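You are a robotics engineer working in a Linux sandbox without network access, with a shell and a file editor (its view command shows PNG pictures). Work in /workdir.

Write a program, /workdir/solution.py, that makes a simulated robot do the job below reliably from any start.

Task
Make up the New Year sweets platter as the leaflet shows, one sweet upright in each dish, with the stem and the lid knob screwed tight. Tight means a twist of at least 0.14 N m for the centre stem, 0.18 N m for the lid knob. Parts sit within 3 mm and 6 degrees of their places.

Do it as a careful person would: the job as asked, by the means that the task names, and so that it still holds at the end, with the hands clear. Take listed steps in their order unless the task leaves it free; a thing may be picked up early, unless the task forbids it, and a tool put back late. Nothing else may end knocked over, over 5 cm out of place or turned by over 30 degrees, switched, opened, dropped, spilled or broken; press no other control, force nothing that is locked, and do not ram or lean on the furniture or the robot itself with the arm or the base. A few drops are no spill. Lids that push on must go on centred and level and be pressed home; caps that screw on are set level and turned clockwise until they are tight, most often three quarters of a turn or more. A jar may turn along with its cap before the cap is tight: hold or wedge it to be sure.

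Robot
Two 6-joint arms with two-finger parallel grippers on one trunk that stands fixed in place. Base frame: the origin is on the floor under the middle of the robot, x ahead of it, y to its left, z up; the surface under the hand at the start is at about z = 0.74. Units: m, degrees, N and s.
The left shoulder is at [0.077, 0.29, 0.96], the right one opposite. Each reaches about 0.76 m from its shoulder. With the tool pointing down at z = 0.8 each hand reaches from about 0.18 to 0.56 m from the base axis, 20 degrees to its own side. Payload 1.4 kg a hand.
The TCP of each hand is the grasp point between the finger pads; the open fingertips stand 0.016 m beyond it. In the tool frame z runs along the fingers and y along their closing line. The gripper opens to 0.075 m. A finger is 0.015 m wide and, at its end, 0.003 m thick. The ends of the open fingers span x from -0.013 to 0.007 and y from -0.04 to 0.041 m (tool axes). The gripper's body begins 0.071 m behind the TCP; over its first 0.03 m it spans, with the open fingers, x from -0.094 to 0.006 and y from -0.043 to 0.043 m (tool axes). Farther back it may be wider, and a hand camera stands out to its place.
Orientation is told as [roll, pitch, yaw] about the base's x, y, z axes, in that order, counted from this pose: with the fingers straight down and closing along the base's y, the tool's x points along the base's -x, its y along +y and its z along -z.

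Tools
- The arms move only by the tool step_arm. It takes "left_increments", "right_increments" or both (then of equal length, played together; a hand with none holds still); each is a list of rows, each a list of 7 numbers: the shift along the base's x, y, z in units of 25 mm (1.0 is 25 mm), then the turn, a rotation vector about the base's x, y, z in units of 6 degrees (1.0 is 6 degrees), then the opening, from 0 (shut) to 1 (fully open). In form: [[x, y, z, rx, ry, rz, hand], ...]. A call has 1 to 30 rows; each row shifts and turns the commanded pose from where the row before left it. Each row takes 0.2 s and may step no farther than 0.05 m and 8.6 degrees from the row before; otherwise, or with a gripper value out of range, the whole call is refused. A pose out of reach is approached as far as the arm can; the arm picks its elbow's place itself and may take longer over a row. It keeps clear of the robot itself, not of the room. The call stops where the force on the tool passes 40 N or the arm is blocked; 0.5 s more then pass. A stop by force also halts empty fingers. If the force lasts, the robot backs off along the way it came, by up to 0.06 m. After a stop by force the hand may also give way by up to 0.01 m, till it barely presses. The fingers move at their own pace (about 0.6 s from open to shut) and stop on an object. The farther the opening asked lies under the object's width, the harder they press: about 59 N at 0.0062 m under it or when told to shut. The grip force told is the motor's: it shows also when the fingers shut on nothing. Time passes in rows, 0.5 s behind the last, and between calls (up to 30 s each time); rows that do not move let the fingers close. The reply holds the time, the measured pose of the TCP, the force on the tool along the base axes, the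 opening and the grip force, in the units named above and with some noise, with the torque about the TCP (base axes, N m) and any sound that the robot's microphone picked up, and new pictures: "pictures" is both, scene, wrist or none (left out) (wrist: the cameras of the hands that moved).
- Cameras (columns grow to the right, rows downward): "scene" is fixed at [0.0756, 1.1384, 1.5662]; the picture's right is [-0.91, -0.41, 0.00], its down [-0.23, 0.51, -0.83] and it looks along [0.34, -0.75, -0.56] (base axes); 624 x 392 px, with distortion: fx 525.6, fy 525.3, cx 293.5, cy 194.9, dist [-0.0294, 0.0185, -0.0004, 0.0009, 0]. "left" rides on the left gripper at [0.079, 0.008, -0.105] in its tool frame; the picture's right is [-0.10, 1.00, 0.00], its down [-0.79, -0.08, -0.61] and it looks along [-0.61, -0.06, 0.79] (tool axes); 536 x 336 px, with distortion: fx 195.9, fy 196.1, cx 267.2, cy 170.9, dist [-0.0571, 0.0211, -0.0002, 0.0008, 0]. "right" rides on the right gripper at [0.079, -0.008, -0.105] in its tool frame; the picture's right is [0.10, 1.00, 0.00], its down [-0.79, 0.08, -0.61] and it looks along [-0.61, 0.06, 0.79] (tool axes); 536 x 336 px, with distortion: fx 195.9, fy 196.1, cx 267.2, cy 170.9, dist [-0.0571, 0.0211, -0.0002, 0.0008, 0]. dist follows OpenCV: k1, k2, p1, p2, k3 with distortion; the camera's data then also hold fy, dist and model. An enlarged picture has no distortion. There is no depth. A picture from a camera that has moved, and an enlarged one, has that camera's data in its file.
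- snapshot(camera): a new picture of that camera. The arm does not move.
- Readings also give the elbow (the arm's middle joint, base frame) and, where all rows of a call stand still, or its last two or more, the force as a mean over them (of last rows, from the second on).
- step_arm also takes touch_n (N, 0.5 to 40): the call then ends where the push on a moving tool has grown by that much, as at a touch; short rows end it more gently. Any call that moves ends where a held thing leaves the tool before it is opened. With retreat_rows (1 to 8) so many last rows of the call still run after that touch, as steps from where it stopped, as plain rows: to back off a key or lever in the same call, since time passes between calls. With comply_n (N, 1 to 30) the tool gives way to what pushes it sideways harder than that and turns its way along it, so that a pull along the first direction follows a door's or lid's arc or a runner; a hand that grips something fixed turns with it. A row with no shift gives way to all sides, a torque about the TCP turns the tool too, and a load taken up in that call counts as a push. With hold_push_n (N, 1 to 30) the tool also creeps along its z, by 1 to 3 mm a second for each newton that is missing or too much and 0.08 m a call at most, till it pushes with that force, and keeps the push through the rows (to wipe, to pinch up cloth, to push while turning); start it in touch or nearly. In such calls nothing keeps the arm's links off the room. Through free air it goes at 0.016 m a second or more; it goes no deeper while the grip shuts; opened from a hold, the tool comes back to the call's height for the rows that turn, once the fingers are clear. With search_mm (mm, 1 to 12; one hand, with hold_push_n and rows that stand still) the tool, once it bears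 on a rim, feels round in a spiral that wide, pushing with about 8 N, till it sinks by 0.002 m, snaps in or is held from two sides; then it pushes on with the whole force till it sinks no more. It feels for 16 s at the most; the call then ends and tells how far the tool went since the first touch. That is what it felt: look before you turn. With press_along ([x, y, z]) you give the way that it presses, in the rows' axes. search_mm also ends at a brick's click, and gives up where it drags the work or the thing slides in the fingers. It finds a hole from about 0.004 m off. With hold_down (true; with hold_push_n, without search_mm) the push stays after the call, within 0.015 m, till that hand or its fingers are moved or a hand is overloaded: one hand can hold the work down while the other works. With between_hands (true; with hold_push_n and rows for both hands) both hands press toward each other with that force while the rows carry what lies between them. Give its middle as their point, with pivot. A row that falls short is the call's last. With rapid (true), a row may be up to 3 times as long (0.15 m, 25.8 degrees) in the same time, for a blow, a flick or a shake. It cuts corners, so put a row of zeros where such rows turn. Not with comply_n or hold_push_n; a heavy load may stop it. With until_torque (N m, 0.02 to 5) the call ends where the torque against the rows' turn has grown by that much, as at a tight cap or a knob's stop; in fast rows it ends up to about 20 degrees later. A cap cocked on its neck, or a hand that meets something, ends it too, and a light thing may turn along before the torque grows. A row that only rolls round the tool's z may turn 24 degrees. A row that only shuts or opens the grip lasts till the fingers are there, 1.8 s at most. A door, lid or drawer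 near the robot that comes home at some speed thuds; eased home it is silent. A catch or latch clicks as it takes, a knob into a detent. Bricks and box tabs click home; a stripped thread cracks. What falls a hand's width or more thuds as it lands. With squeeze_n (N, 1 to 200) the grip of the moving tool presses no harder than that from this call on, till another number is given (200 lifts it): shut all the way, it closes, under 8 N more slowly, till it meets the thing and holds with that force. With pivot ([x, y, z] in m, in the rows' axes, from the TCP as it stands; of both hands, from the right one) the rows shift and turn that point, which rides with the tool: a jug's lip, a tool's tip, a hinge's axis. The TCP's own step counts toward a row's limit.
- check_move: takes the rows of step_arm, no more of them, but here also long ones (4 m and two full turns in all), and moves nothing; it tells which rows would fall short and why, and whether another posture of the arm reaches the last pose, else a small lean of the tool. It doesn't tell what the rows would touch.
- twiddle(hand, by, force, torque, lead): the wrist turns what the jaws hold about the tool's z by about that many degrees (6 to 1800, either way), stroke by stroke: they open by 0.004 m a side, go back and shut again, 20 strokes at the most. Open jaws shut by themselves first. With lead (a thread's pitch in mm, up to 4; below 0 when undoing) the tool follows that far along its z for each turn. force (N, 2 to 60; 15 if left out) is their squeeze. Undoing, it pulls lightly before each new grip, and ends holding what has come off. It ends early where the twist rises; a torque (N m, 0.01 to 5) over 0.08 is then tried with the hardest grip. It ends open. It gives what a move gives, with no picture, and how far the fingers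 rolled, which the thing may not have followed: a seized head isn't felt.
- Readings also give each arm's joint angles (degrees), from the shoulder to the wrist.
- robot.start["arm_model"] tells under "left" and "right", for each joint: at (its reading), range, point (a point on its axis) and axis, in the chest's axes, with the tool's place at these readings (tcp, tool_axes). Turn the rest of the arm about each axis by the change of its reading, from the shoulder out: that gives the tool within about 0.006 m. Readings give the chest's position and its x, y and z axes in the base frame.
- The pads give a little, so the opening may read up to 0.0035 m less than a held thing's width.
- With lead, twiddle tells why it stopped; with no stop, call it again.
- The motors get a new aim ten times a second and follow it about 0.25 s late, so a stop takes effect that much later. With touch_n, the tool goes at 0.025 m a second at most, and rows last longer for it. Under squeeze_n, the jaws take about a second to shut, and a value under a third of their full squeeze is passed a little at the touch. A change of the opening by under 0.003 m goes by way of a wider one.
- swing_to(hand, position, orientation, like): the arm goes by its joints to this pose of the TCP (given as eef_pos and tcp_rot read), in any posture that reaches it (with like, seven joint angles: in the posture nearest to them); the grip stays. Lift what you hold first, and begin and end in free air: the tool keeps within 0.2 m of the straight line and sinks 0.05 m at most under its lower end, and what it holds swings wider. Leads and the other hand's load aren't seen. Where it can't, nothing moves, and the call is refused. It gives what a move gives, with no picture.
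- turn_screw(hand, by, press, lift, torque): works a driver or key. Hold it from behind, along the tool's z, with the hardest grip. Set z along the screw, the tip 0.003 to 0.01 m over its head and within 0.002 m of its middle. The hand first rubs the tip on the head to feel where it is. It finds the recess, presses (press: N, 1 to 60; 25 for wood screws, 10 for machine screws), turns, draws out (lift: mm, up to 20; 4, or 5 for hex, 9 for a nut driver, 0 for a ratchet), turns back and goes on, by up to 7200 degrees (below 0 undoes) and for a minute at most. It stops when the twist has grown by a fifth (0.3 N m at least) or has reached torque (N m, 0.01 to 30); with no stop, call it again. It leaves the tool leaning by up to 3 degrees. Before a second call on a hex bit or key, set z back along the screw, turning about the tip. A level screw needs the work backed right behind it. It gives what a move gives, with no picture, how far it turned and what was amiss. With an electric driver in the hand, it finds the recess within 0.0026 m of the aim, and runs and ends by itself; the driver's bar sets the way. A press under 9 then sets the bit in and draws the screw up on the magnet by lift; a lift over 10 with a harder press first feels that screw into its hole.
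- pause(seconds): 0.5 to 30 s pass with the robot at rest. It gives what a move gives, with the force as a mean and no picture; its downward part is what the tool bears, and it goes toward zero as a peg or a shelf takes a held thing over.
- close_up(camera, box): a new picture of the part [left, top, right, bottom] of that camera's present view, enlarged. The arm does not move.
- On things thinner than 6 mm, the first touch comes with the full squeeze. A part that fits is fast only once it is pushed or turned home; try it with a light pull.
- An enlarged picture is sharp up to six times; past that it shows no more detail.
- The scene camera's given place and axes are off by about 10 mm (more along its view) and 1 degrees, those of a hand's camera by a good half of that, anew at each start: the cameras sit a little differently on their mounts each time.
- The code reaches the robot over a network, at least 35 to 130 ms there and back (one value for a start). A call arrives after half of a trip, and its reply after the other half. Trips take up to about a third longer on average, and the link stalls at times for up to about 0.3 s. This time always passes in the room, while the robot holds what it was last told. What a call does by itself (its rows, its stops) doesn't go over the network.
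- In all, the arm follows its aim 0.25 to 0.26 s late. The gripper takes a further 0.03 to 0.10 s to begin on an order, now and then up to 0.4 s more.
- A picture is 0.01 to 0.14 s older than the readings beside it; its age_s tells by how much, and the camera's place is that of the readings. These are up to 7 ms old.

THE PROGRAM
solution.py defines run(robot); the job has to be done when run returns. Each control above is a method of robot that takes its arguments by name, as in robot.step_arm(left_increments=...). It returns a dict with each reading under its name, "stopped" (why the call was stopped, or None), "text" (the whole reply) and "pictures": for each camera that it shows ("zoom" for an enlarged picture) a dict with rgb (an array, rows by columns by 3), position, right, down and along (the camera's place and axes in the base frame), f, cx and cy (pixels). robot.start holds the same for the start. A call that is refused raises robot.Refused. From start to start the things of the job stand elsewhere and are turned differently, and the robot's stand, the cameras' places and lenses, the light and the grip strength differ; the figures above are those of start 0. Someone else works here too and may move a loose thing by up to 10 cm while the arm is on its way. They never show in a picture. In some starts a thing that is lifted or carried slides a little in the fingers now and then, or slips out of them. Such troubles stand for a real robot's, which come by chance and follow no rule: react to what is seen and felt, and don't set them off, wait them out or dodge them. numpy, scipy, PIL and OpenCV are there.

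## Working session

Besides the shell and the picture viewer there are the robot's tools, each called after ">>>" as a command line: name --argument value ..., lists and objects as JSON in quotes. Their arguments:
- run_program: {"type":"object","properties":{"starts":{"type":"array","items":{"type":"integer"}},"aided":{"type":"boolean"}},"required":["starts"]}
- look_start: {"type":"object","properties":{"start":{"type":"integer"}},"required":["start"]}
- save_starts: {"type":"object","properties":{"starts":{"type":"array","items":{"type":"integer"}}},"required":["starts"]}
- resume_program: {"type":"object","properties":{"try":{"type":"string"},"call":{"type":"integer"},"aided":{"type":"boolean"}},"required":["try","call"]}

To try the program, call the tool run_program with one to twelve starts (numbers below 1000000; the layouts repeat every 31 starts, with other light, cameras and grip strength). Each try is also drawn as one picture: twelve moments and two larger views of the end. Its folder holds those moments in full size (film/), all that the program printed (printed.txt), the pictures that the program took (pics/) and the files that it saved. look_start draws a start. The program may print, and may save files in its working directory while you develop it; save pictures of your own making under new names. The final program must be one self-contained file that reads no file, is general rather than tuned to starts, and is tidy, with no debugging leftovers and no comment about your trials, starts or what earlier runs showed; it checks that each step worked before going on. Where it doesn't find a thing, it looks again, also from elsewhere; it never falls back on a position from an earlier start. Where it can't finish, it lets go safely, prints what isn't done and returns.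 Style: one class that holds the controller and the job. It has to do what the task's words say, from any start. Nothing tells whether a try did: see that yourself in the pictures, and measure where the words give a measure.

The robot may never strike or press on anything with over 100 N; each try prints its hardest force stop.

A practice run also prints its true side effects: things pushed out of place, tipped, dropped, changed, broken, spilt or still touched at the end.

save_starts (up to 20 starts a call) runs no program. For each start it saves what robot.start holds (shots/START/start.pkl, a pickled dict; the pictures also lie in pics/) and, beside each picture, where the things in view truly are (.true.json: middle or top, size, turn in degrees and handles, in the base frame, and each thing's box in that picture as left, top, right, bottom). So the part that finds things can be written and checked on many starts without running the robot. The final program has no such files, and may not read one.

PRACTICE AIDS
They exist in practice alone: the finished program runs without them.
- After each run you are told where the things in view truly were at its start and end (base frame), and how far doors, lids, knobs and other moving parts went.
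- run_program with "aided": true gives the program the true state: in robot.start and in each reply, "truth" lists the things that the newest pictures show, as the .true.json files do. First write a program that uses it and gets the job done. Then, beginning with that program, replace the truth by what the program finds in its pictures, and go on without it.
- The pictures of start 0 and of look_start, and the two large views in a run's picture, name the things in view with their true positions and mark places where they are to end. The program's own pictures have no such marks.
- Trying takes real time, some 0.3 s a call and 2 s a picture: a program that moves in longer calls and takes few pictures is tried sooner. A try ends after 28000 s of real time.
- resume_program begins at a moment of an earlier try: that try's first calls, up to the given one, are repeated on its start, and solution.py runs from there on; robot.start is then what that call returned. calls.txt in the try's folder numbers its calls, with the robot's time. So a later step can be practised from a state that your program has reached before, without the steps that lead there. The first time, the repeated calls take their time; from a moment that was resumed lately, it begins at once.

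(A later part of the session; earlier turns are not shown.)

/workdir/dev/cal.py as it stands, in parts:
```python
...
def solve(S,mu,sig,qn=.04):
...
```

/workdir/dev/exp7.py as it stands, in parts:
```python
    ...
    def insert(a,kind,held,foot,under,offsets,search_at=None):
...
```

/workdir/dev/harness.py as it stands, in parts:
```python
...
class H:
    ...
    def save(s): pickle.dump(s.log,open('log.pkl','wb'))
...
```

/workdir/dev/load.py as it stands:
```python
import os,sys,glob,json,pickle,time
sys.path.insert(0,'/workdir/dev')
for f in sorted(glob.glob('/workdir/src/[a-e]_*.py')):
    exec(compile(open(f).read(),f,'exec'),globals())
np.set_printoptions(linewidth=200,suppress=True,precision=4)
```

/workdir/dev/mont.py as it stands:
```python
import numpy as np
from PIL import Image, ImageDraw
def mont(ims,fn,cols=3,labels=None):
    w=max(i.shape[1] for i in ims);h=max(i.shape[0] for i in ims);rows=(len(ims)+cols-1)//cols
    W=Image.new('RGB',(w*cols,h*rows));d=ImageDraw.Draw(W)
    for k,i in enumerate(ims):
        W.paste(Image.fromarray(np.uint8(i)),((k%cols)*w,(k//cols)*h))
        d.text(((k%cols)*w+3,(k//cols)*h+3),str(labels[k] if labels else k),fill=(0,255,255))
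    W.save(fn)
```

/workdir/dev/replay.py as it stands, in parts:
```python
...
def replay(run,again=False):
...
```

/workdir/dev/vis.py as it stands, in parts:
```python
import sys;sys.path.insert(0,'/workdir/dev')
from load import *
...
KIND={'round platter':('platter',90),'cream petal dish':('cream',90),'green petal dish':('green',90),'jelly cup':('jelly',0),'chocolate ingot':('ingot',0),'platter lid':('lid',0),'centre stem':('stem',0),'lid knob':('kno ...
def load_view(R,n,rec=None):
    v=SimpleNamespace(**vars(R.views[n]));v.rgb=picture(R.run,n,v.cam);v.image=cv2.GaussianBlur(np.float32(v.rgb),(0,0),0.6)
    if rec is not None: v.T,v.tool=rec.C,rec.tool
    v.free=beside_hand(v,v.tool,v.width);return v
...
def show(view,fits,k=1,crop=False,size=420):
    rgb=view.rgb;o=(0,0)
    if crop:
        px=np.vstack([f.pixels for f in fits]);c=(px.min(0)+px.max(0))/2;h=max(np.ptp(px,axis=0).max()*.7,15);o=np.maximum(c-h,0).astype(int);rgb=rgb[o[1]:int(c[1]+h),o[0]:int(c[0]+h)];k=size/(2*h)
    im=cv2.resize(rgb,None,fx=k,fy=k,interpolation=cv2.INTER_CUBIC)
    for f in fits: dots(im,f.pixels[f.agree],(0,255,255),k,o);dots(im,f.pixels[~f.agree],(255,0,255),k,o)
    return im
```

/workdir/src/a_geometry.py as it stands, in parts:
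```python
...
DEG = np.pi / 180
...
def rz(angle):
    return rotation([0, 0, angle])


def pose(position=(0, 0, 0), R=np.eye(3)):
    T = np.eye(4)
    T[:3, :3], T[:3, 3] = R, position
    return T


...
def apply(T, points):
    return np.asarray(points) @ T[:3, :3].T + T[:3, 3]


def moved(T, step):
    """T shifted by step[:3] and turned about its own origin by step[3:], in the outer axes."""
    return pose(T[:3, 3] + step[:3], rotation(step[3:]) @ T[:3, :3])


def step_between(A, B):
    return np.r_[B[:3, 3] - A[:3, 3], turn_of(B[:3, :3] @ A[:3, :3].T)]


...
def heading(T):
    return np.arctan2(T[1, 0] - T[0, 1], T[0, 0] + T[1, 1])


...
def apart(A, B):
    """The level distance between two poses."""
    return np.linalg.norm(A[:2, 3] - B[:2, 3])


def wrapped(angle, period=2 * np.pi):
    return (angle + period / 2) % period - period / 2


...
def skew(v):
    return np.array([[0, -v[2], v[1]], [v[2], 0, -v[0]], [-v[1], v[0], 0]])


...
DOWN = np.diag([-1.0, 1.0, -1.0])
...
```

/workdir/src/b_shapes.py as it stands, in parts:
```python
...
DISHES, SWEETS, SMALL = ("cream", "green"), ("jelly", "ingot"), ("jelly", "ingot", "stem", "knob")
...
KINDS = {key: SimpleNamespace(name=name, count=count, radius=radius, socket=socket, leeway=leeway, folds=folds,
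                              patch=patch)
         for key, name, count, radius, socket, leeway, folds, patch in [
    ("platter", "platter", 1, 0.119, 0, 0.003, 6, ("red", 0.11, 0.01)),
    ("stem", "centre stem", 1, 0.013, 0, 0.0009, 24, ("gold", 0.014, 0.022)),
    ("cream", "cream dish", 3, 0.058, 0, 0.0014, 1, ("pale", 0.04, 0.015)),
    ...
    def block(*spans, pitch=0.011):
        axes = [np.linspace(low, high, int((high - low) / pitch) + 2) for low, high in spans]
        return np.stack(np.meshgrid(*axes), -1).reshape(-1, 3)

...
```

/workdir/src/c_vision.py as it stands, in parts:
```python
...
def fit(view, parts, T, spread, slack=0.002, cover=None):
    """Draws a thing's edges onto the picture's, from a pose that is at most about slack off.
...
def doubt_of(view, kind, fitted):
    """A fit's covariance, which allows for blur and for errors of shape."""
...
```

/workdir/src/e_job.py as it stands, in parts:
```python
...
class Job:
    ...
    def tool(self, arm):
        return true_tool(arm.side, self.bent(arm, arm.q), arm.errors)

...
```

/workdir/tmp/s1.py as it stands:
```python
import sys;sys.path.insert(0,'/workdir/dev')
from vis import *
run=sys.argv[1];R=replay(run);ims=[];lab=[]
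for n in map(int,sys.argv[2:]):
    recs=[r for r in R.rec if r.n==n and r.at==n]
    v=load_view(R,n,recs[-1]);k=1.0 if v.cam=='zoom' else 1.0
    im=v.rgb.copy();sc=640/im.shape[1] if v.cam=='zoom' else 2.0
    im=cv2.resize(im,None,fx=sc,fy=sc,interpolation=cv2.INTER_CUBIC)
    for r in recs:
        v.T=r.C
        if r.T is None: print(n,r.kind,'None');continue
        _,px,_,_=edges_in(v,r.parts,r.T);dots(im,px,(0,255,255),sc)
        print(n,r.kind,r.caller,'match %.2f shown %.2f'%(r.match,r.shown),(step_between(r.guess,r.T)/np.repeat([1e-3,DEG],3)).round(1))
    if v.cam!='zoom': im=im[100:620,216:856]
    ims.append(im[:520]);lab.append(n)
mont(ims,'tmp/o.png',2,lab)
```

```bash
cd /workdir && grep -v -E "trim|nod|clasp" runs/017_start12/out.txt | cut -c1-170 | tail -42; echo; grep -v -E "trim|nod|clasp" runs/017_start0/out.txt | cut -c1-170 | tail -36
```

```text
 672 1192.2  == advance green
 672 1192.2  carry left green#7 [703.4 401.0 0.0 y175] to [360.0 220.0 0.0 y-160] spot strain 1.05 tilt 50 at [ 6. 37.]
 675 1200.9    look_after -> green [701.5 401.9 0.0 y175] err mm [  1.5 -14.1] z 0.0 yaw -1.1 tilt est 0.0 true 0
 683 1212.9   pick -> F [2.1, -0.4, -0.1] M [0.0, 0.01, 0.04] w 0.0023
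 685 1217.4   check_hold change [ 1.7  6.  -0.6 -1.  -0.5 -1.5] err mm [ 1.9 -2. ] z -0.1 yaw -2.5 tilt est 1.2 true 1
 692 1228.4  == advance green
 692 1228.4  carry left green#7 [360.0 220.0 0.0 y-160] to [447.4 -31.4 6.0 y-63] seat strain 1.04 tilt 30 at [ 36. -30.]
 694 1234.0    look_after -> green [358.2 215.8 0.0 y-158] err mm [-0.8 -7.2] z 0.0 yaw -0.6 tilt est 0.0 true 0
 698 1241.5   pick -> F [-0.7, -0.1, -0.3] M [0.0, -0.01, 0.03] w 0.0031
 700 1248.2   look_after -> platter [416.6 27.4 0.0 y-3] err mm [-6.4 -6.6] z 0.0 yaw -0.8 tilt est 0.0 true 0
 701 1248.2   check_hold change [ 4.2  6.3 -2.4  2.9  0.5  2.7] err mm [ 0.1 -0.6] z -2.8 yaw 0.7 tilt est 3.6 true 2
 711 1262.5   look_after -> green [441.2 -34.2 9.0 y-64] err mm [-7.4 -7.5] z 4.0 yaw -1.3 tilt est 6.1 true 6
 711 1262.5  PRINT Trying again: the green dish doesn't sit in its place.
 711 1262.5  recover 
 714 1267.5  == advance green
 714 1267.5  carry right green#7 [441.2 -34.2 9.0 y-64] to [442.3 -34.4 6.0 y-64] seat strain 0.12 tilt 10 at [41. -4.]
 717 1277.4    look_after -> green [443.6 -39.7 11.7 y-65] err mm [ -5.  -12.6] z 6.7 yaw -1.9 tilt est 6.0 true 6
 722 1285.9   pick -> F [-4.1, -2.7, -0.5] M [0.0, -0.06, -0.03] w 0.0031
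 724 1289.4   look_after -> platter [417.7 22.3 0.0 y-4] err mm [ -5.3 -10.7] z 0.0 yaw -1.8 tilt est 0.0 true 0
 725 1289.4   check_hold change [ 1.8  0.9 -0.5  0.6 -0.6  1.2] err mm [ -4.9 -10.1] z -0.9 yaw -0.8 tilt est 0.8 true 1
 738 1309.1   look_after -> green [448.6 -37.5 4.7 y-64] err mm [ -5.6 -10.5] z -1.3 yaw -0.6 tilt est 0.7 true 0
 738 1309.1  PRINT Trying again: the green dish doesn't sit in its place.
 738 1309.1  recover 
 741 1314.0  == advance green
 741 1314.0  carry right green#7 [448.6 -37.5 4.7 y-64] to [446.0 -36.5 6.0 y-64] seat strain 0.11 tilt 20 at [41. -6.]
 743 1316.4    look_after -> green [447.9 -38.3 4.5 y-64] err mm [ -5.9 -11.2] z -1.5 yaw -0.8 tilt est 0.9 true 0
 748 1325.8   pick -> F [-0.7, -0.6, -0.3] M [0.02, -0.02, -0.03] w 0.0030
 750 1328.7   look_after -> platter [417.2 21.5 0.0 y-4] err mm [ -5.8 -11.5] z 0.0 yaw -1.6 tilt est 0.0 true 0
 751 1328.7   check_hold change [ 3.2  2.5 -1.   1.4 -1.3  1.7] err mm [-3.2 -8.2] z -3.1 yaw -0.2 tilt est 1.4 true 1
 795 1399.0   look_after -> green [449.5 -37.5 4.2 y-63] err mm [ -5.5 -10.5] z -1.8 yaw -1.3 tilt est 0.2 true 0
 795 1399.0  PRINT Trying again: the green dish doesn't sit in its place.
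 795 1399.0  recover 
 798 1404.1  == advance green
 798 1404.1  carry right green#7 [449.5 -37.5 4.2 y-63] to [446.0 -37.7 6.0 y-64] seat strain 0.11 tilt 20 at [41. -6.]
 800 1406.6    look_after -> green [448.8 -37.4 5.0 y-63] err mm [ -6.  -10.3] z -1.0 yaw -1.3 tilt est 0.7 true 0
 804 1414.0   pick -> F [-2.6, -0.9, -1.2] M [0.01, -0.02, 0.0] w 0.0030
 806 1416.9   look_after -> platter [416.6 21.4 0.0 y-3] err mm [ -6.4 -11.6] z 0.0 yaw -1.4 tilt est 0.0 true 0
 807 1416.9   check_hold change [ 2.4  2.1 -1.6  1.5 -1.2  1.9] err mm [-3.9 -8.3] z -2.6 yaw -0.7 tilt est 1.5 true 1
 845 1477.5   look_after -> green [441.8 -38.1 10.2 y-64] err mm [ -5.9 -10.1] z 5.2 yaw -0.7 tilt est 5.8 true 6
 845 1477.5  PRINT Trying again: the green dish doesn't sit in its place.
 845 1477.5  PRINT CAPPED
 845 1477.5  end; cpu 87

 550  925.7   check_hold change [-4.7  1.2  2.2 -0.   0.3 -0.1] err mm [-4.   8.9] z 2.5 yaw 0.5 tilt est 1.0 true 1
 726 1144.1  PRINT Trying again: the cream dish doesn't go in.
 726 1144.1  recover 
 728 1149.9   check_hold change [-0.4  0.4  0.5  0.  -0.6  0.2] err mm [-7.5 11.7] z 6.4 yaw 0.1 tilt est 3.2 true 3
 743 1168.4  == advance cream
 743 1168.4  carry left cream#4 [639.5 227.2 0.0 y-168] to [404.3 -26.4 6.0 y-121] seat strain 0.71 tilt 30 at [  4. -36.]
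 745 1170.9    look_after -> cream [624.2 231.9 0.0 y-176] err mm [-3.8 10.9] z 0.0 yaw 0.6 tilt est 0.0 true 0
 745 1170.9  PRINT Trying again: the cream dish has been moved.
 745 1170.9  recover 
 748 1175.7  == advance cream
 748 1175.7  carry left cream#4 [624.2 231.9 0.0 y-176] to [404.3 -26.4 6.0 y-121] seat strain 0.72 tilt 30 at [  4. -36.]
 750 1177.8    look_after -> cream [624.3 230.0 0.0 y-178] err mm [-3.7  9. ] z 0.0 yaw -0.7 tilt est 0.0 true 0
 767 1196.9   pick -> F [4.1, -0.1, 0.8] M [-0.04, -0.02, -0.01] w 0.0024
 769 1203.0   look_after -> platter [438.4 29.6 0.0 y-1] err mm [-0.6  8.6] z 0.0 yaw 4.1 tilt est 0.0 true 0
 770 1203.0   check_hold change [ 0.5  2.7 -1.9 -1.   1.8  0.1] err mm [-1.7  8.1] z 4.3 yaw 0.7 tilt est 3.3 true 4
 928 1413.4  PRINT Trying again: the cream dish doesn't go in.
 928 1413.4  recover 
 930 1419.2   check_hold change [ 0.  -0.1  0.5 -0.3 -0.5 -0. ] err mm [-5.6  9.8] z 1.5 yaw 0.4 tilt est 0.5 true 1
 937 1429.3  == advance cream
 937 1429.3  carry left cream#4 [624.2 231.9 0.0 y-176] to [404.7 -26.6 6.0 y-121] seat strain 0.72 tilt 30 at [  4. -36.]
 939 1431.2    look_after -> cream [623.8 229.8 0.0 y-178] err mm [-3.2 11.8] z 0.0 yaw -0.7 tilt est 0.0 true 0
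 945 1440.1   pick -> F [2.8, 0.5, 0.8] M [0.03, 0.08, -0.03] w 0.0021
 947 1446.1   look_after -> platter [438.5 29.6 0.0 y-1] err mm [-0.5  8.6] z 0.0 yaw 3.9 tilt est 0.0 true 0
 948 1446.1   check_hold change [-5.1  1.3  2.2  0.2  0.3  0.1] err mm [-3.6  8.4] z 2.3 yaw 0.8 tilt est 1.3 true 1
1118 1672.4  PRINT Trying again: the cream dish doesn't go in.
1118 1672.4  recover 
1120 1677.4   check_hold change [ 0.2 -0.3  1.9 -1.  -1.4  0. ] err mm [-6.3 12. ] z 1.5 yaw 0.6 tilt est 0.7 true 1
1137 1698.9  == advance cream
1137 1698.9  carry left cream#4 [624.2 231.9 0.0 y-176] to [404.7 -26.5 6.0 y-121] seat strain 0.72 tilt 30 at [  4. -36.]
1139 1701.0    look_after -> cream [627.6 227.0 0.0 y-179] err mm [-3.4 12. ] z 0.0 yaw 0.3 tilt est 0.0 true 0
1146 1711.0   pick -> F [4.3, 1.0, -0.6] M [-0.01, 0.04, 0.01] w 0.0024
1148 1717.1   look_after -> platter [438.9 29.3 0.0 y-1] err mm [-0.1  8.3] z 0.0 yaw 3.8 tilt est 0.0 true 0
1149 1717.1   check_hold change [-5.4  1.2  2.  -0.1  0.8 -0.1] err mm [-4.1  8.1] z 3.5 yaw 0.9 tilt est 2.0 true 2
1338 1966.8  PRINT Trying again: the cream dish doesn't go in.
1338 1966.8  PRINT CAPPED
1338 1966.8  end; cpu 93
```

```bash
cd /workdir && python3 tmp/s1.py 017_start0 769 770 && cp tmp/o.png tmp/o1.png && python3 tmp/s1.py 017_start12 750 751 && python3 -c "
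from PIL import Image
a,b=Image.open('/workdir/tmp/o1.png'),Image.open('/workdir/tmp/o.png');c=Image.new('RGB',(1280,a.height+b.height));c.paste(a,(0,0));c.paste(b,(0,a.height));c.save('/workdir/tmp/o.png')"
```

```text
769 platter sightings match 0.89 shown 0.40 [-0.2  0.3 -0.3  0.2  0.6  0.3]
769 jelly sightings match 0.91 shown 0.66 [ 1.  -0.1 -1.3 -0.  -0.  -0. ]
769 jelly None
769 ingot sightings match 0.82 shown 0.93 [ 3.1 -0.9 -2.7 -0.  -0.   0.5]
769 ingot None
770 cream check_hold match 0.98 shown 0.49 [ 1.9  2.6 -2.4 -1.   1.7  0. ]
750 platter sightings match 0.87 shown 0.40 [ 0.3  0.7 -1.2  0.4 -0.   0.2]
750 jelly None
750 jelly None
750 jelly None
750 ingot sightings match 0.89 shown 1.00 [ 3.4 -1.1 -3.7 -0.  -0.   0.3]
750 ingot None
750 ingot None
750 lid None
750 knob None
751 green check_hold match 0.89 shown 0.63 [ 3.3  2.6 -1.1  1.5 -1.4  1.7]
```

View /workdir/tmp/o.png

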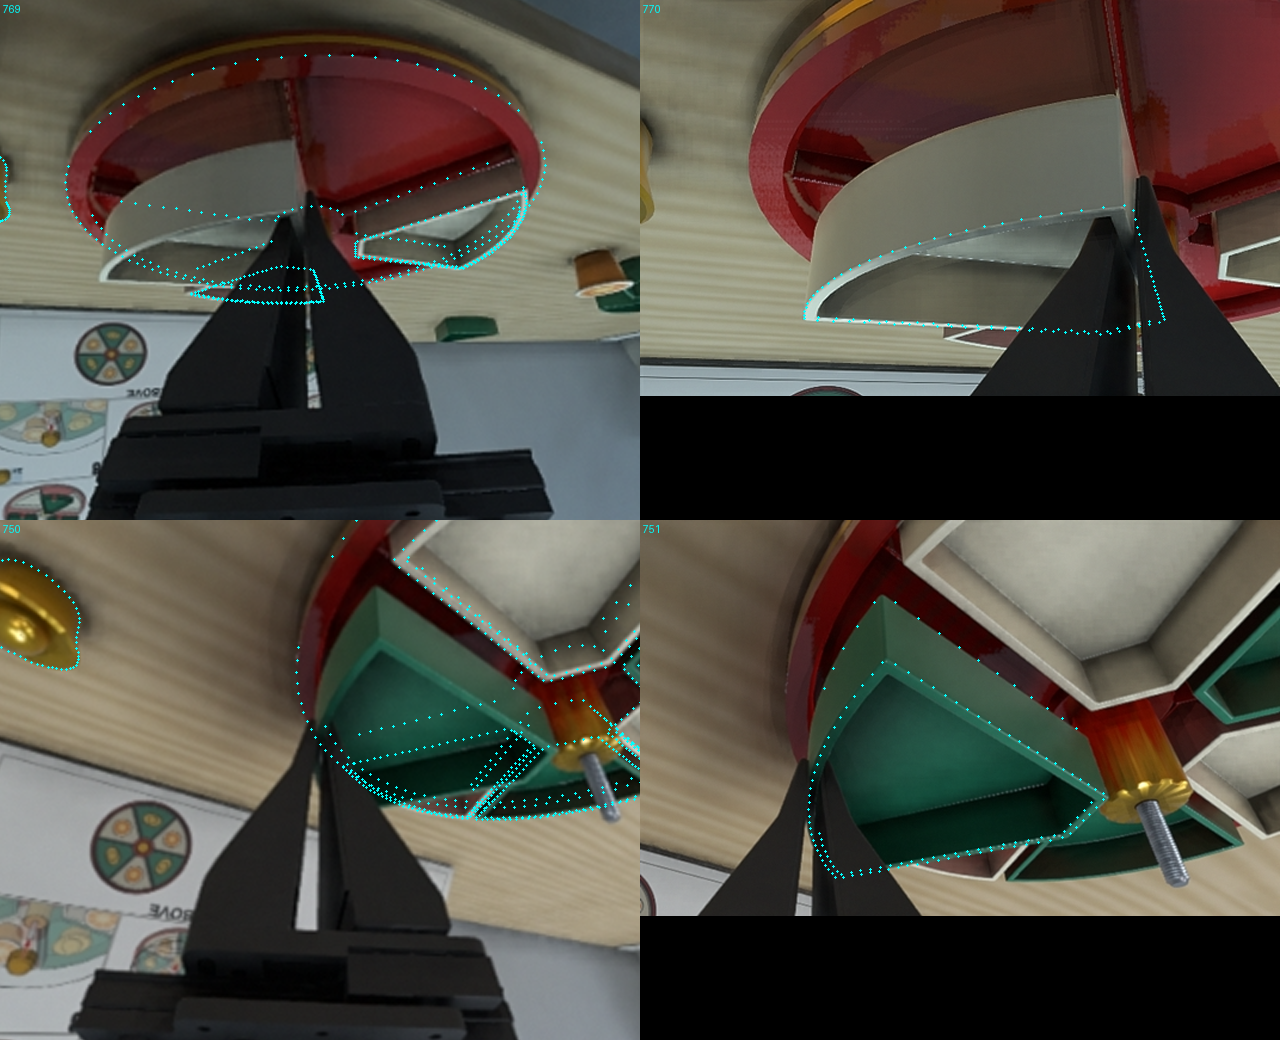

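```bash
cd /workdir && ls start0 start0/pics; cat start0/pics/000_scene.json | head -c 1500; echo; python3 -c "
import json,glob
d=json.load(open(glob.glob('/workdir/shots/0/pics/*scene.true.json')[0]))
print(d.keys())
for t in d['things']: print(t)
for k in d:
    if k!='things': print(k,d[k])
"; tail -c 2500 runs/017_start4/printed.txt
```

```text
start0:
pics

start0/pics:
000_left.json
000_left.png
000_right.json
000_right.png
000_scene.json
000_scene.png
{"position": [0.0756, 1.1384, 1.5662], "right": [-0.9131, -0.4078, 0.0], "down": [-0.2299, 0.5147, -0.826], "along": [0.3368, -0.7542, -0.5637], "f": 525.6, "cx": 293.5, "cy": 194.9, "fy": 525.3, "dist": [-0.0294, 0.0185, -0.0004, 0.0009, 0], "model": "radial", "age_s": 0.043}
dict_keys(['time_s', 'things'])
{'name': 'round platter', 'centre': [0.552, 0.022, 0.752], 'size': [0.238, 0.238, 0.024], 'yaw': -90.0, 'tilt': 0, 'foot_top_z': [0.74, 0.764], 'box': [257, 170, 344, 222]}
{'name': 'cream petal dish', 'centre': [0.397, 0.224, 0.752], 'size': [0.104, 0.084, 0.024], 'yaw': -10.0, 'tilt': 0, 'foot_top_z': [0.74, 0.764], 'box': [301, 238, 340, 272]}
{'name': 'jelly cup', 'centre': [0.394, 0.09, 0.756], 'size': [0.044, 0.044, 0.032], 'yaw': -176.0, 'tilt': 0, 'foot_top_z': [0.74, 0.772], 'box': [339, 210, 356, 229]}
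{'name': 'green petal dish', 'centre': [0.388, 0.342, 0.752], 'size': [0.104, 0.084, 0.024], 'yaw': 10.0, 'tilt': 0, 'foot_top_z': [0.74, 0.764], 'box': [284, 268, 331, 304]}
{'name': 'chocolate ingot', 'centre': [0.438, -0.137, 0.755], 'size': [0.048, 0.033, 0.031], 'yaw': 2.0, 'tilt': 0, 'foot_top_z': [0.74, 0.771], 'box': [351, 169, 367, 181]}
{'name': 'cream petal dish', 'centre': [0.522, 0.235, 0.752], 'size': [0.104, 0.084, 0.024], 'yaw': 85.0, 'tilt': 0, 'foot_top_z': [0.74, 0.764], 'box': [259, 230, 297, 261]}
{'name': 'jelly cup', 'centre': [0.366, -0.064, 0.756], 'size': [0.044, 0.044, 0.032], 'yaw': -170.0, 'tilt': 0, 'foot_top_z': [0.74, 0.772], 'box': [368, 183, 384, 200]}
{'name': 'green petal dish', 'centre': [0.514, 0.495, 0.752], 'size': [0.104, 0.084, 0.024], 'yaw': -90.0, 'tilt': 0, 'foot_top_z': [0.74, 0.764], 'box': [197, 290, 245, 332]}
{'name': 'chocolate ingot', 'centre': [0.366, -0.405, 0.755], 'size': [0.048, 0.033, 0.031], 'yaw': 99.0, 'tilt': 0, 'foot_top_z': [0.74, 0.771], 'box': [402, 135, 412, 146]}
{'name': 'cream petal dish', 'centre': [0.643, 0.217, 0.752], 'size': [0.104, 0.084, 0.024], 'yaw': 102.0, 'tilt': 0, 'foot_top_z': [0.74, 0.764], 'box': [218, 210, 254, 242]}
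{'name': 'jelly cup', 'centre': [0.38, -0.201, 0.756], 'size': [0.044, 0.044, 0.032], 'yaw': 128.0, 'tilt': 0, 'foot_top_z': [0.74, 0.772], 'box': [379, 160, 393, 175]}
{'name': 'green petal dish', 'centre': [0.723, 0.384, 0.752], 'size': [0.104, 0.084, 0.024], 'yaw': 88.0, 'tilt': 0, 'foot_top_z': [0.74, 0.764], 'box': [153, 242, 195, 275]}
{'name': 'chocolate ingot', 'centre': [0.399, -0.292, 0.755], 'size': [0.048, 0.033, 0.031], 'yaw': 160.0, 'tilt': 0, 'foot_top_z': [0.74, 0.771], 'box': [381, 151, 394, 160]}
{'name': 'platter lid', 'centre': [0.634, -0.367, 0.766], 'size': [0.236, 0.232, 0.051], 'yaw': -165.0, 'tilt': 0, 'foot_top_z': [0.74, 0.791], 'box': [289, 108, 361, 150]}
{'name': 'centre stem', 'centre': [0.63, -0.159, 0.774], 'size': [0.025, 0.025, 0.068], 'yaw': -93.0, 'tilt': 0, 'foot_top_z': [0.74, 0.808], 'box': [297, 141, 305, 163]}
{'name': 'lid knob', 'centre': [0.394, -0.468, 0.753], 'size': [0.028, 0.028, 0.026], 'yaw': -107.0, 'tilt': 0, 'foot_top_z': [0.74, 0.765], 'box': [398, 127, 407, 136]}
time_s 0.0
Trying again: the cream dish doesn't sit in its place.
Trying again: the cream dish doesn't go in.
Trying again: the cream dish doesn't sit in its place.
Trying again: the jelly cup doesn't sit in its place.
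Giving up: no grasp takes the jelly cup to its place.
Not done: jelly cup, jelly cup, jelly cup, chocolate ingot, chocolate ingot, chocolate ingot, lid, lid knob.
```

View /workdir/start0/pics/000_scene.png

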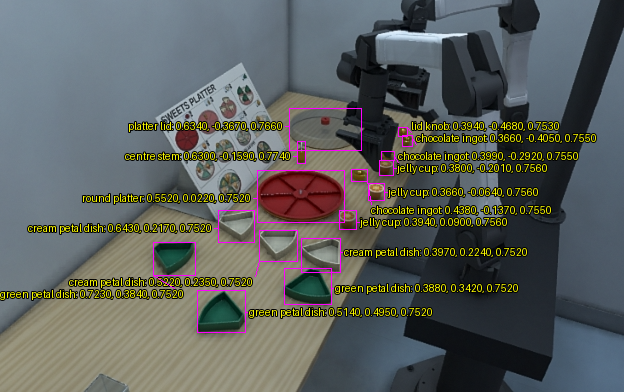

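```bash
cd /workdir && cat > tmp/s2.py <<'E'
import sys;sys.path.insert(0,'/workdir/dev')
from vis import *
ims=[]
for run,n in (('017_start12',751),('017_start12',743)):
    R=replay(run);r=[r for r in R.rec if r.n==n and r.at==n and r.kind=='green'][-1]
    v=load_view(R,n,r);f=fit(v,r.parts,r.T,r.spread,0.001)
    print(v.rgb.shape,v.focal,v.centre,f.match)
    ims.append(show(v,[f],crop=True,size=900))
mont(ims,'tmp/o.png',2)
E
python3 tmp/s2.py
```

```text
(332, 536, 3) [399.2 399.2] [143.9 243.7] 0.8823529411764706
(336, 536, 3) [195.9 196.1] [267.2 170.9] 0.860655737704918
```

View /workdir/tmp/o.png

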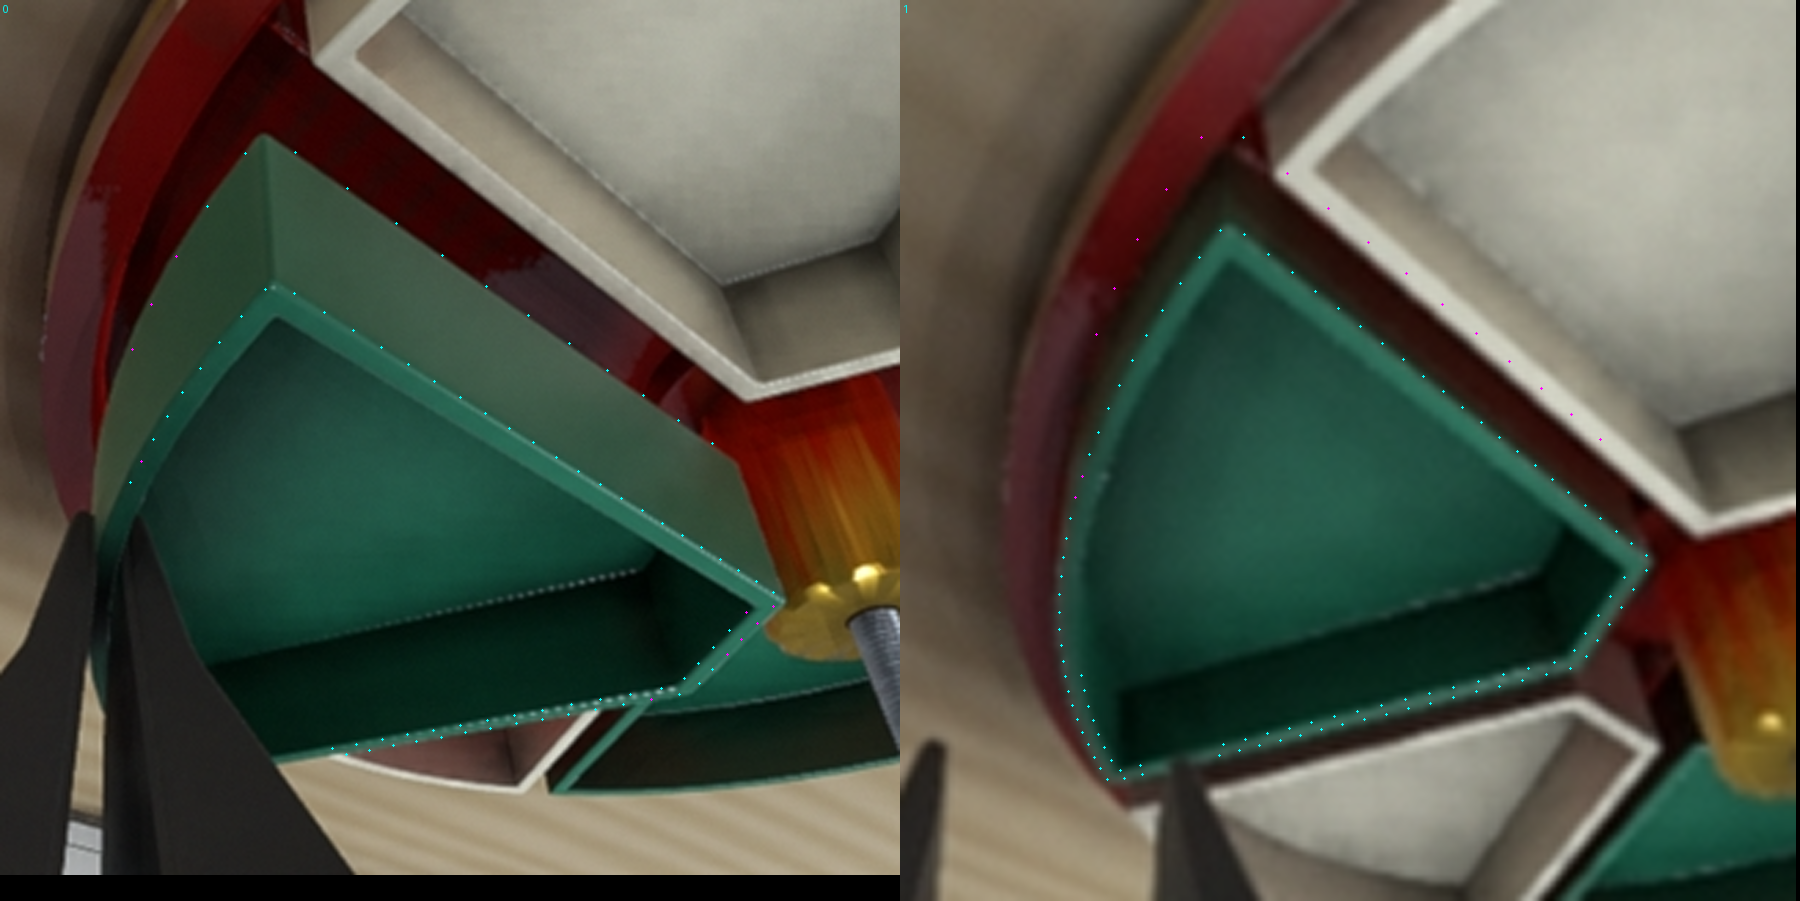

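```bash
cd /workdir && cat > tmp/s3.py <<'E'
import sys;sys.path.insert(0,'/workdir/dev')
from vis import *
def true_pose(truth,kind,near):
    c=[t for t in truth if KIND.get(t['name'],(0,))[0]==kind]
    if not c: return None
    t=min(c,key=lambda t:np.hypot(*(np.array(t['centre'][:2])-near[:2,3])));return t
def err(T,t,kind):
    mid=apply(T,[0,0,t['size'][2]/2]);f=KINDS[kind].folds
    return np.r_[mid-t['centre'],0 if f==24 else wrapped(heading(T)-(t['yaw']+KIND[t['name']][1])*DEG,2*np.pi/f)]
def combine(v,r,f,T,spread,ray):
    lever=np.block([[np.eye(3),skew(v.tool[:3,3]-T[:3,3])],[np.zeros((3,3)),np.eye(3)]])@np.kron(np.eye(2),v.tool[:3,:3])
    prior=lever@np.diag(np.square(spread))@lever.T;N=doubt_of(v,r.kind,f);d=f.T[:3,3]-v.T[:3,3];N[:3,:3]+=np.outer(d,d)*ray**2
    return moved(T,prior@np.linalg.solve(prior+N,step_between(T,f.T)))
res={}
for run in sys.argv[1:]:
    R=replay(run)
    for r in R.rec:
        if r.caller=='check_hold' and r.T is not None and r.n-1 in R.views and r.kind in DISHES:
            v=load_view(R,r.n,r);tp=true_pose(R.views[r.n-1].truth,'platter',r.platter);th=true_pose(v.truth,r.kind,r.guess)
            if not tp or not th or apart(r.guess,r.platter)>.1: continue
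            ps=[p for p in R.rec if p.n==r.n-1 and p.kind=='platter' and p.T is not None]
            if not ps: continue
            ep=err(r.platter,tp,'platter');epf=err(ps[-1].T,tp,'platter')
            yaw=heading(v.tool@pose(R=DOWN));tilt=np.arccos(-v.tool[2,2])/DEG;Rz=rz(-yaw)
            f=fit(v,r.parts,r.T,r.spread,0.001)
            outs=dict(prior=r.guess,fit=r.T,A=combine(v,r,f,r.guess,[.0012,.0006,.002,.015,.04,.02],0.0),B=combine(v,r,f,r.guess,[.0012,.0006,.002,.015,.04,.02],0.02),C=combine(v,r,f,r.guess,[.002,.001,.002,.03,.04,.03],0.02))
            s=''
            for k,T in outs.items():
                e=err(T,th,r.kind)-ep;e=np.r_[Rz@e[:3]*1e3,e[3]/DEG];res.setdefault(k,[]).append(np.r_[tilt,e]);s+=f' {k} {e.round(1)}'
            print(run[4:],r.n,r.kind,'tilt %.0f'%tilt,'pf',(Rz@(epf-ep)[:3]*1e3).round(1),s)
for k,e in res.items():
    e=np.array(e);lo=e[:,0]<25;print(k,'low tilt rms',np.sqrt((e[lo,1:]**2).mean(0)).round(2),'mean',e[lo,1:].mean(0).round(2),'high',np.sqrt((e[~lo,1:]**2).mean(0)).round(2))
E
python3 tmp/s3.py 017_start0 017_start4 017_start8 017_start12
```

```text
start0 251 cream tilt 19 pf [0.1 0.1 1.5]  prior [-1.   1.2  0.9 -0. ] fit [-0.7  0.7  1.3 -0. ] A [-0.8  0.8  1.3 -0. ] B [-0.7  0.8  1.3 -0. ] C [-0.6  0.8  1.2 -0. ]
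start0 276 cream tilt 10 pf [ 0.2 -0.3 -1. ]  prior [-0.7 -0.8 -1.1 -2.3] fit [-0.7 -0.3 -0.2 -0.7] A [-0.5 -0.5 -0.5 -0.9] B [-0.  -0.7 -1.1 -0.8] C [-0.1 -0.6 -1.  -0.8]
start0 296 cream tilt 29 pf [-0.5  0.1  0.6]  prior [ 0.7 -1.7 -0.9 -3.3] fit [-3.4  1.9  2.2 -3.2] A [-1.4  0.1  1.2 -3.6] B [ 1.6 -0.2 -0.8 -3.1] C [ 1.   0.3 -0.4 -3.1]
start0 550 cream tilt 30 pf [-0.3  0.2  0.2]  prior [ 1.  -1.2 -0.8 -3.2] fit [-2.9  2.2  1.7 -3.2] A [-1.2  0.6  0.8 -3.5] B [ 1.8  0.2 -1.2 -3.1] C [ 1.   0.8 -0.7 -3.1]
start0 770 cream tilt 29 pf [-0.1  0.3 -0.3]  prior [-2.9 -1.4  2.  -3.4] fit [ 0.5 -0.  -0.4 -3.4] A [-0.1 -0.4 -0.3 -2.8] B [-1.3 -0.8  0.6 -3. ] C [-1.1 -0.4  0.5 -3.1]
start0 948 cream tilt 29 pf [-0.2  0.3 -0.1]  prior [ 1.1 -1.6 -0.7 -3.2] fit [-3.1  2.1  1.8 -3. ] A [-1.   0.3  0.8 -3.4] B [ 2.   0.  -1.3 -2.9] C [ 1.2  0.6 -0.8 -3. ]
start0 1149 cream tilt 29 pf [-0.3  0.1  0.4]  prior [ 0.7 -1.4 -1.1 -2.8] fit [-3.8  2.5  1.1 -2.8] A [-1.7  0.6  0.1 -3.2] B [ 1.4  0.3 -2.1 -2.7] C [ 0.5  0.9 -1.5 -2.7]
start4 297 cream tilt 29 pf [-0.   0.1  0.9]  prior [-10.8   0.    2.6  -0.5] fit [ 0.1 -0.4  0.8 -0.8] A [-1.8 -0.4  1.3 -1.2] B [-7.  -0.9  5.4 -0.8] C [-5.3 -1.   4.5 -0.8]
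start4 321 cream tilt 10 pf [ 0.4 -0.3 -2.2]  prior [ 0.6 -1.3 -0.8  1.9] fit [ 0.9 -0.5 -0.6  0.2] A [ 0.8 -0.8 -0.7  0.4] B [ 0.9 -0.8 -0.8  0.4] C [ 1.  -0.6 -0.8  0.3]
start4 343 cream tilt 19 pf [ 0.1 -0.1 -0.8]  prior [-1.5 -0.4 -0.2  2.3] fit [0.4 0.5 0.5 0.7] A [0.1 0.2 0.6 1. ] B [0.1 0.2 0.5 1. ] C [0.2 0.4 0.6 0.8]
start4 362 cream tilt 45 pf [-0.  -0.  -0.1]  prior [ 0.8 -0.5  0.3 -2.3] fit [-7.8  5.6  1.6 -3.2] A [-6.7  3.9  1.4 -3.6] B [ 2.4  2.7 -2.1 -3. ] C [-0.2  3.9 -1.2 -3.3]
start4 582 cream tilt 44 pf [-0.1  0.   0.1]  prior [ 0.3 -0.5  1.9 -2.5] fit [ 1.1 -1.7 -0.1 -2.2] A [-0.7 -0.5  0.3 -2.2] B [-0.6 -0.5  0.3 -2.2] C [-0.8 -0.5  0.3 -2. ]
start4 632 cream tilt 19 pf [ 0.3  0.2 -0.8]  prior [-1.1  1.3  0.3 -2.7] fit [ 0.3  0.3  0.7 -1.3] A [ 0.   0.6  0.7 -1.5] B [-0.2  0.5  0.9 -1.5] C [ 0.1  0.4  0.9 -1.3]
start4 654 green tilt 19 pf [0.1 0.1 1.2]  prior [ 1.3  0.5  0.5 -0.3] fit [ 4.  -0.4 -1.1 -1.2] A [ 3.3 -0.1 -0.5 -0.8] B [ 2.1  0.3  0.7 -0.9] C [ 2.2  0.3  0.6 -1.1]
start4 687 green tilt 37 pf [0.  0.2 0.6]  prior [-1.3  0.9 -0.4 -8.1] fit [ 5.2  4.  -1.1 -0.9] A [ 3.4  3.5 -0.9 -2.2] B [-3.5  2.6  2.4 -2.2] C [-1.7  2.8  1.8 -1.4]
start4 870 green tilt 37 pf [-0.3 -0.1  2.2]  prior [ 0.1 -0.2  0.1 -2. ] fit [ 6.8  2.9 -0.5 -0.1] A [ 5.1  1.9 -0.1 -0.5] B [ 0.   1.2  2.3 -0.4] C [ 1.   1.5  2.  -0.1]
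start8 266 cream tilt 19 pf [0.1 0.  2.3]  prior [-2.4  0.4  0.8  0.1] fit [-1.2 -0.   0.8  0.1] A [-1.4  0.   0.8  0.1] B [-1.8 -0.   1.3  0.1] C [-1.6 -0.1  1.1  0.1]
start8 287 cream tilt 10 pf [ 0.3 -0.  -1.6]  prior [-1.4 -1.  -0.5  2.2] fit [-2.  -0.   0.7  0.5] A [-1.9 -0.4  0.5  0.6] B [-1.5 -0.5 -0.1  0.7] C [-1.4 -0.4 -0.1  0.6]
start8 308 cream tilt 19 pf [ 0.2 -0.  -1.4]  prior [-3.7 -0.8 -0.   1.2] fit [-2.6  0.3  0.3 -0.3] A [-2.8 -0.   0.2 -0.1] B [-2.7 -0.1  0.1 -0. ] C [-2.6  0.1  0.2 -0.2]
start8 325 cream tilt 29 pf [-0.  -0.2  1. ]  prior [ 3.1 -0.4 -1.7 -2.8] fit [ 1.2 -1.4  0.3 -0.3] A [ 1.2 -1.   0.2 -0.6] B [ 2.3 -0.8 -0.6 -0.8] C [ 2.4 -0.9 -0.5 -0.5]
start8 346 green tilt 1 pf [-0.1  0.2  1.3]  prior [-1.1 -2.2  0.1 -1.3] fit [-3.   0.3  2.8 -0.9] A [-1.6 -1.1  1.3 -0.8] B [ 0.1 -1.7 -1.6 -0.6] C [-0.8 -1.1 -0.3 -0.7]
start12 522 cream tilt 19 pf [ 0.1 -0.1  1.5]  prior [-1.4 -1.8  1.8 -0.3] fit [-0.3 -1.8  0.7 -0.2] A [-0.3 -1.9  0.7 -0.2] B [-0.6 -1.9  1.  -0.2] C [-0.6 -1.9  1.  -0.2]
start12 539 cream tilt 10 pf [ 0.2 -0.2 -0.2]  prior [ 0.4 -1.3 -0.1 -0.7] fit [ 0.8 -0.3 -0.  -0.6] A [ 0.8 -0.7 -0.2 -0.6] B [ 1.1 -0.8 -0.7 -0.5] C [ 1.  -0.6 -0.4 -0.6]
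start12 560 cream tilt 30 pf [-0.3  0.3  0.1]  prior [-0.8 -0.9 -2.1 -2.9] fit [-2.   1.3 -0.2 -2.9] A [-1.3  0.4 -0.6 -3. ] B [ 0.2  0.2 -1.7 -2.8] C [-0.1  0.5 -1.4 -2.9]
start12 647 green tilt 1 pf [ 0.1 -0.3 -1.3]  prior [ 3.4 -2.8  4.8 -1.9] fit [ 0.7  1.2  2.8 -0.5] A [ 0.9 -0.1  2.3 -0.5] B [ 2.6 -0.6 -0.6 -0.2] C [ 2.   0.1  0.5 -0.3]
start12 665 green tilt 10 pf [0.2 0.3 1. ]  prior [-0.9  0.6  0.5 -3.4] fit [ 0.3  0.4  0.3 -0.3] A [-0.1  0.6  0.6 -0.9] B [-0.8  0.5  1.6 -0.8] C [-0.4  0.5  1.3 -0.6]
start12 701 green tilt 30 pf [-0.2 -0.2  1.8]  prior [ 2.3  0.  -1.9 -1.2] fit [ 8.1  4.7 -4.5  1.7] A [ 8.4  4.1 -4.2 -0.7] B [ 1.3  2.6  0.4 -0.3] C [ 2.7  3.4 -0.5 -0.3]
start12 725 green tilt 9 pf [ 0.2  0.1 -0.1]  prior [-1.   0.6 -1.6 -0.2] fit [ 0.9  0.6 -2.1  1. ] A [ 0.5  0.6 -2.   0.8] B [-0.1  0.4 -1.2  0.9] C [ 0.1  0.3 -1.3  1. ]
start12 751 green tilt 19 pf [ 0.1  0.4 -1.2]  prior [ 0.   1.3 -1.9 -0.4] fit [ 3.8  2.  -3.   1.4] A [ 3.   1.7 -2.6  1. ] B [ 1.3  1.2 -1.   1.1] C [ 1.7  1.3 -1.2  1.3]
start12 807 green tilt 20 pf [ 0.1  0.5 -1.5]  prior [ 1.2  1.4 -1.5 -1.3] fit [ 4.1  2.2 -3.2  0.6] A [ 3.4  1.9 -2.8  0.3] B [ 1.9  1.5 -1.4  0.4] C [ 2.   1.5 -1.4  0.5]
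prior low tilt rms [1.66 1.31 1.52 1.66] mean [-0.55 -0.3   0.12 -0.42] high [3.36 1.   1.47 3.39]
fit low tilt rms [2.06 0.96 1.64 0.73] mean [ 0.33  0.3   0.04 -0.07] high [4.39 2.82 1.69 2.42]
A low tilt rms [1.73 0.93 1.35 0.74] mean [ 0.21  0.05 -0.01 -0.12] high [3.58 1.97 1.42 2.61]
B low tilt rms [1.39 0.92 1.02 0.73] mean [ 0.1  -0.11 -0.06 -0.07] high [2.6  1.38 2.08 2.36]
C low tilt rms [1.34 0.82 0.91 0.73] mean [ 0.13  0.02  0.05 -0.06] high [1.96 1.79 1.65 2.34]
```

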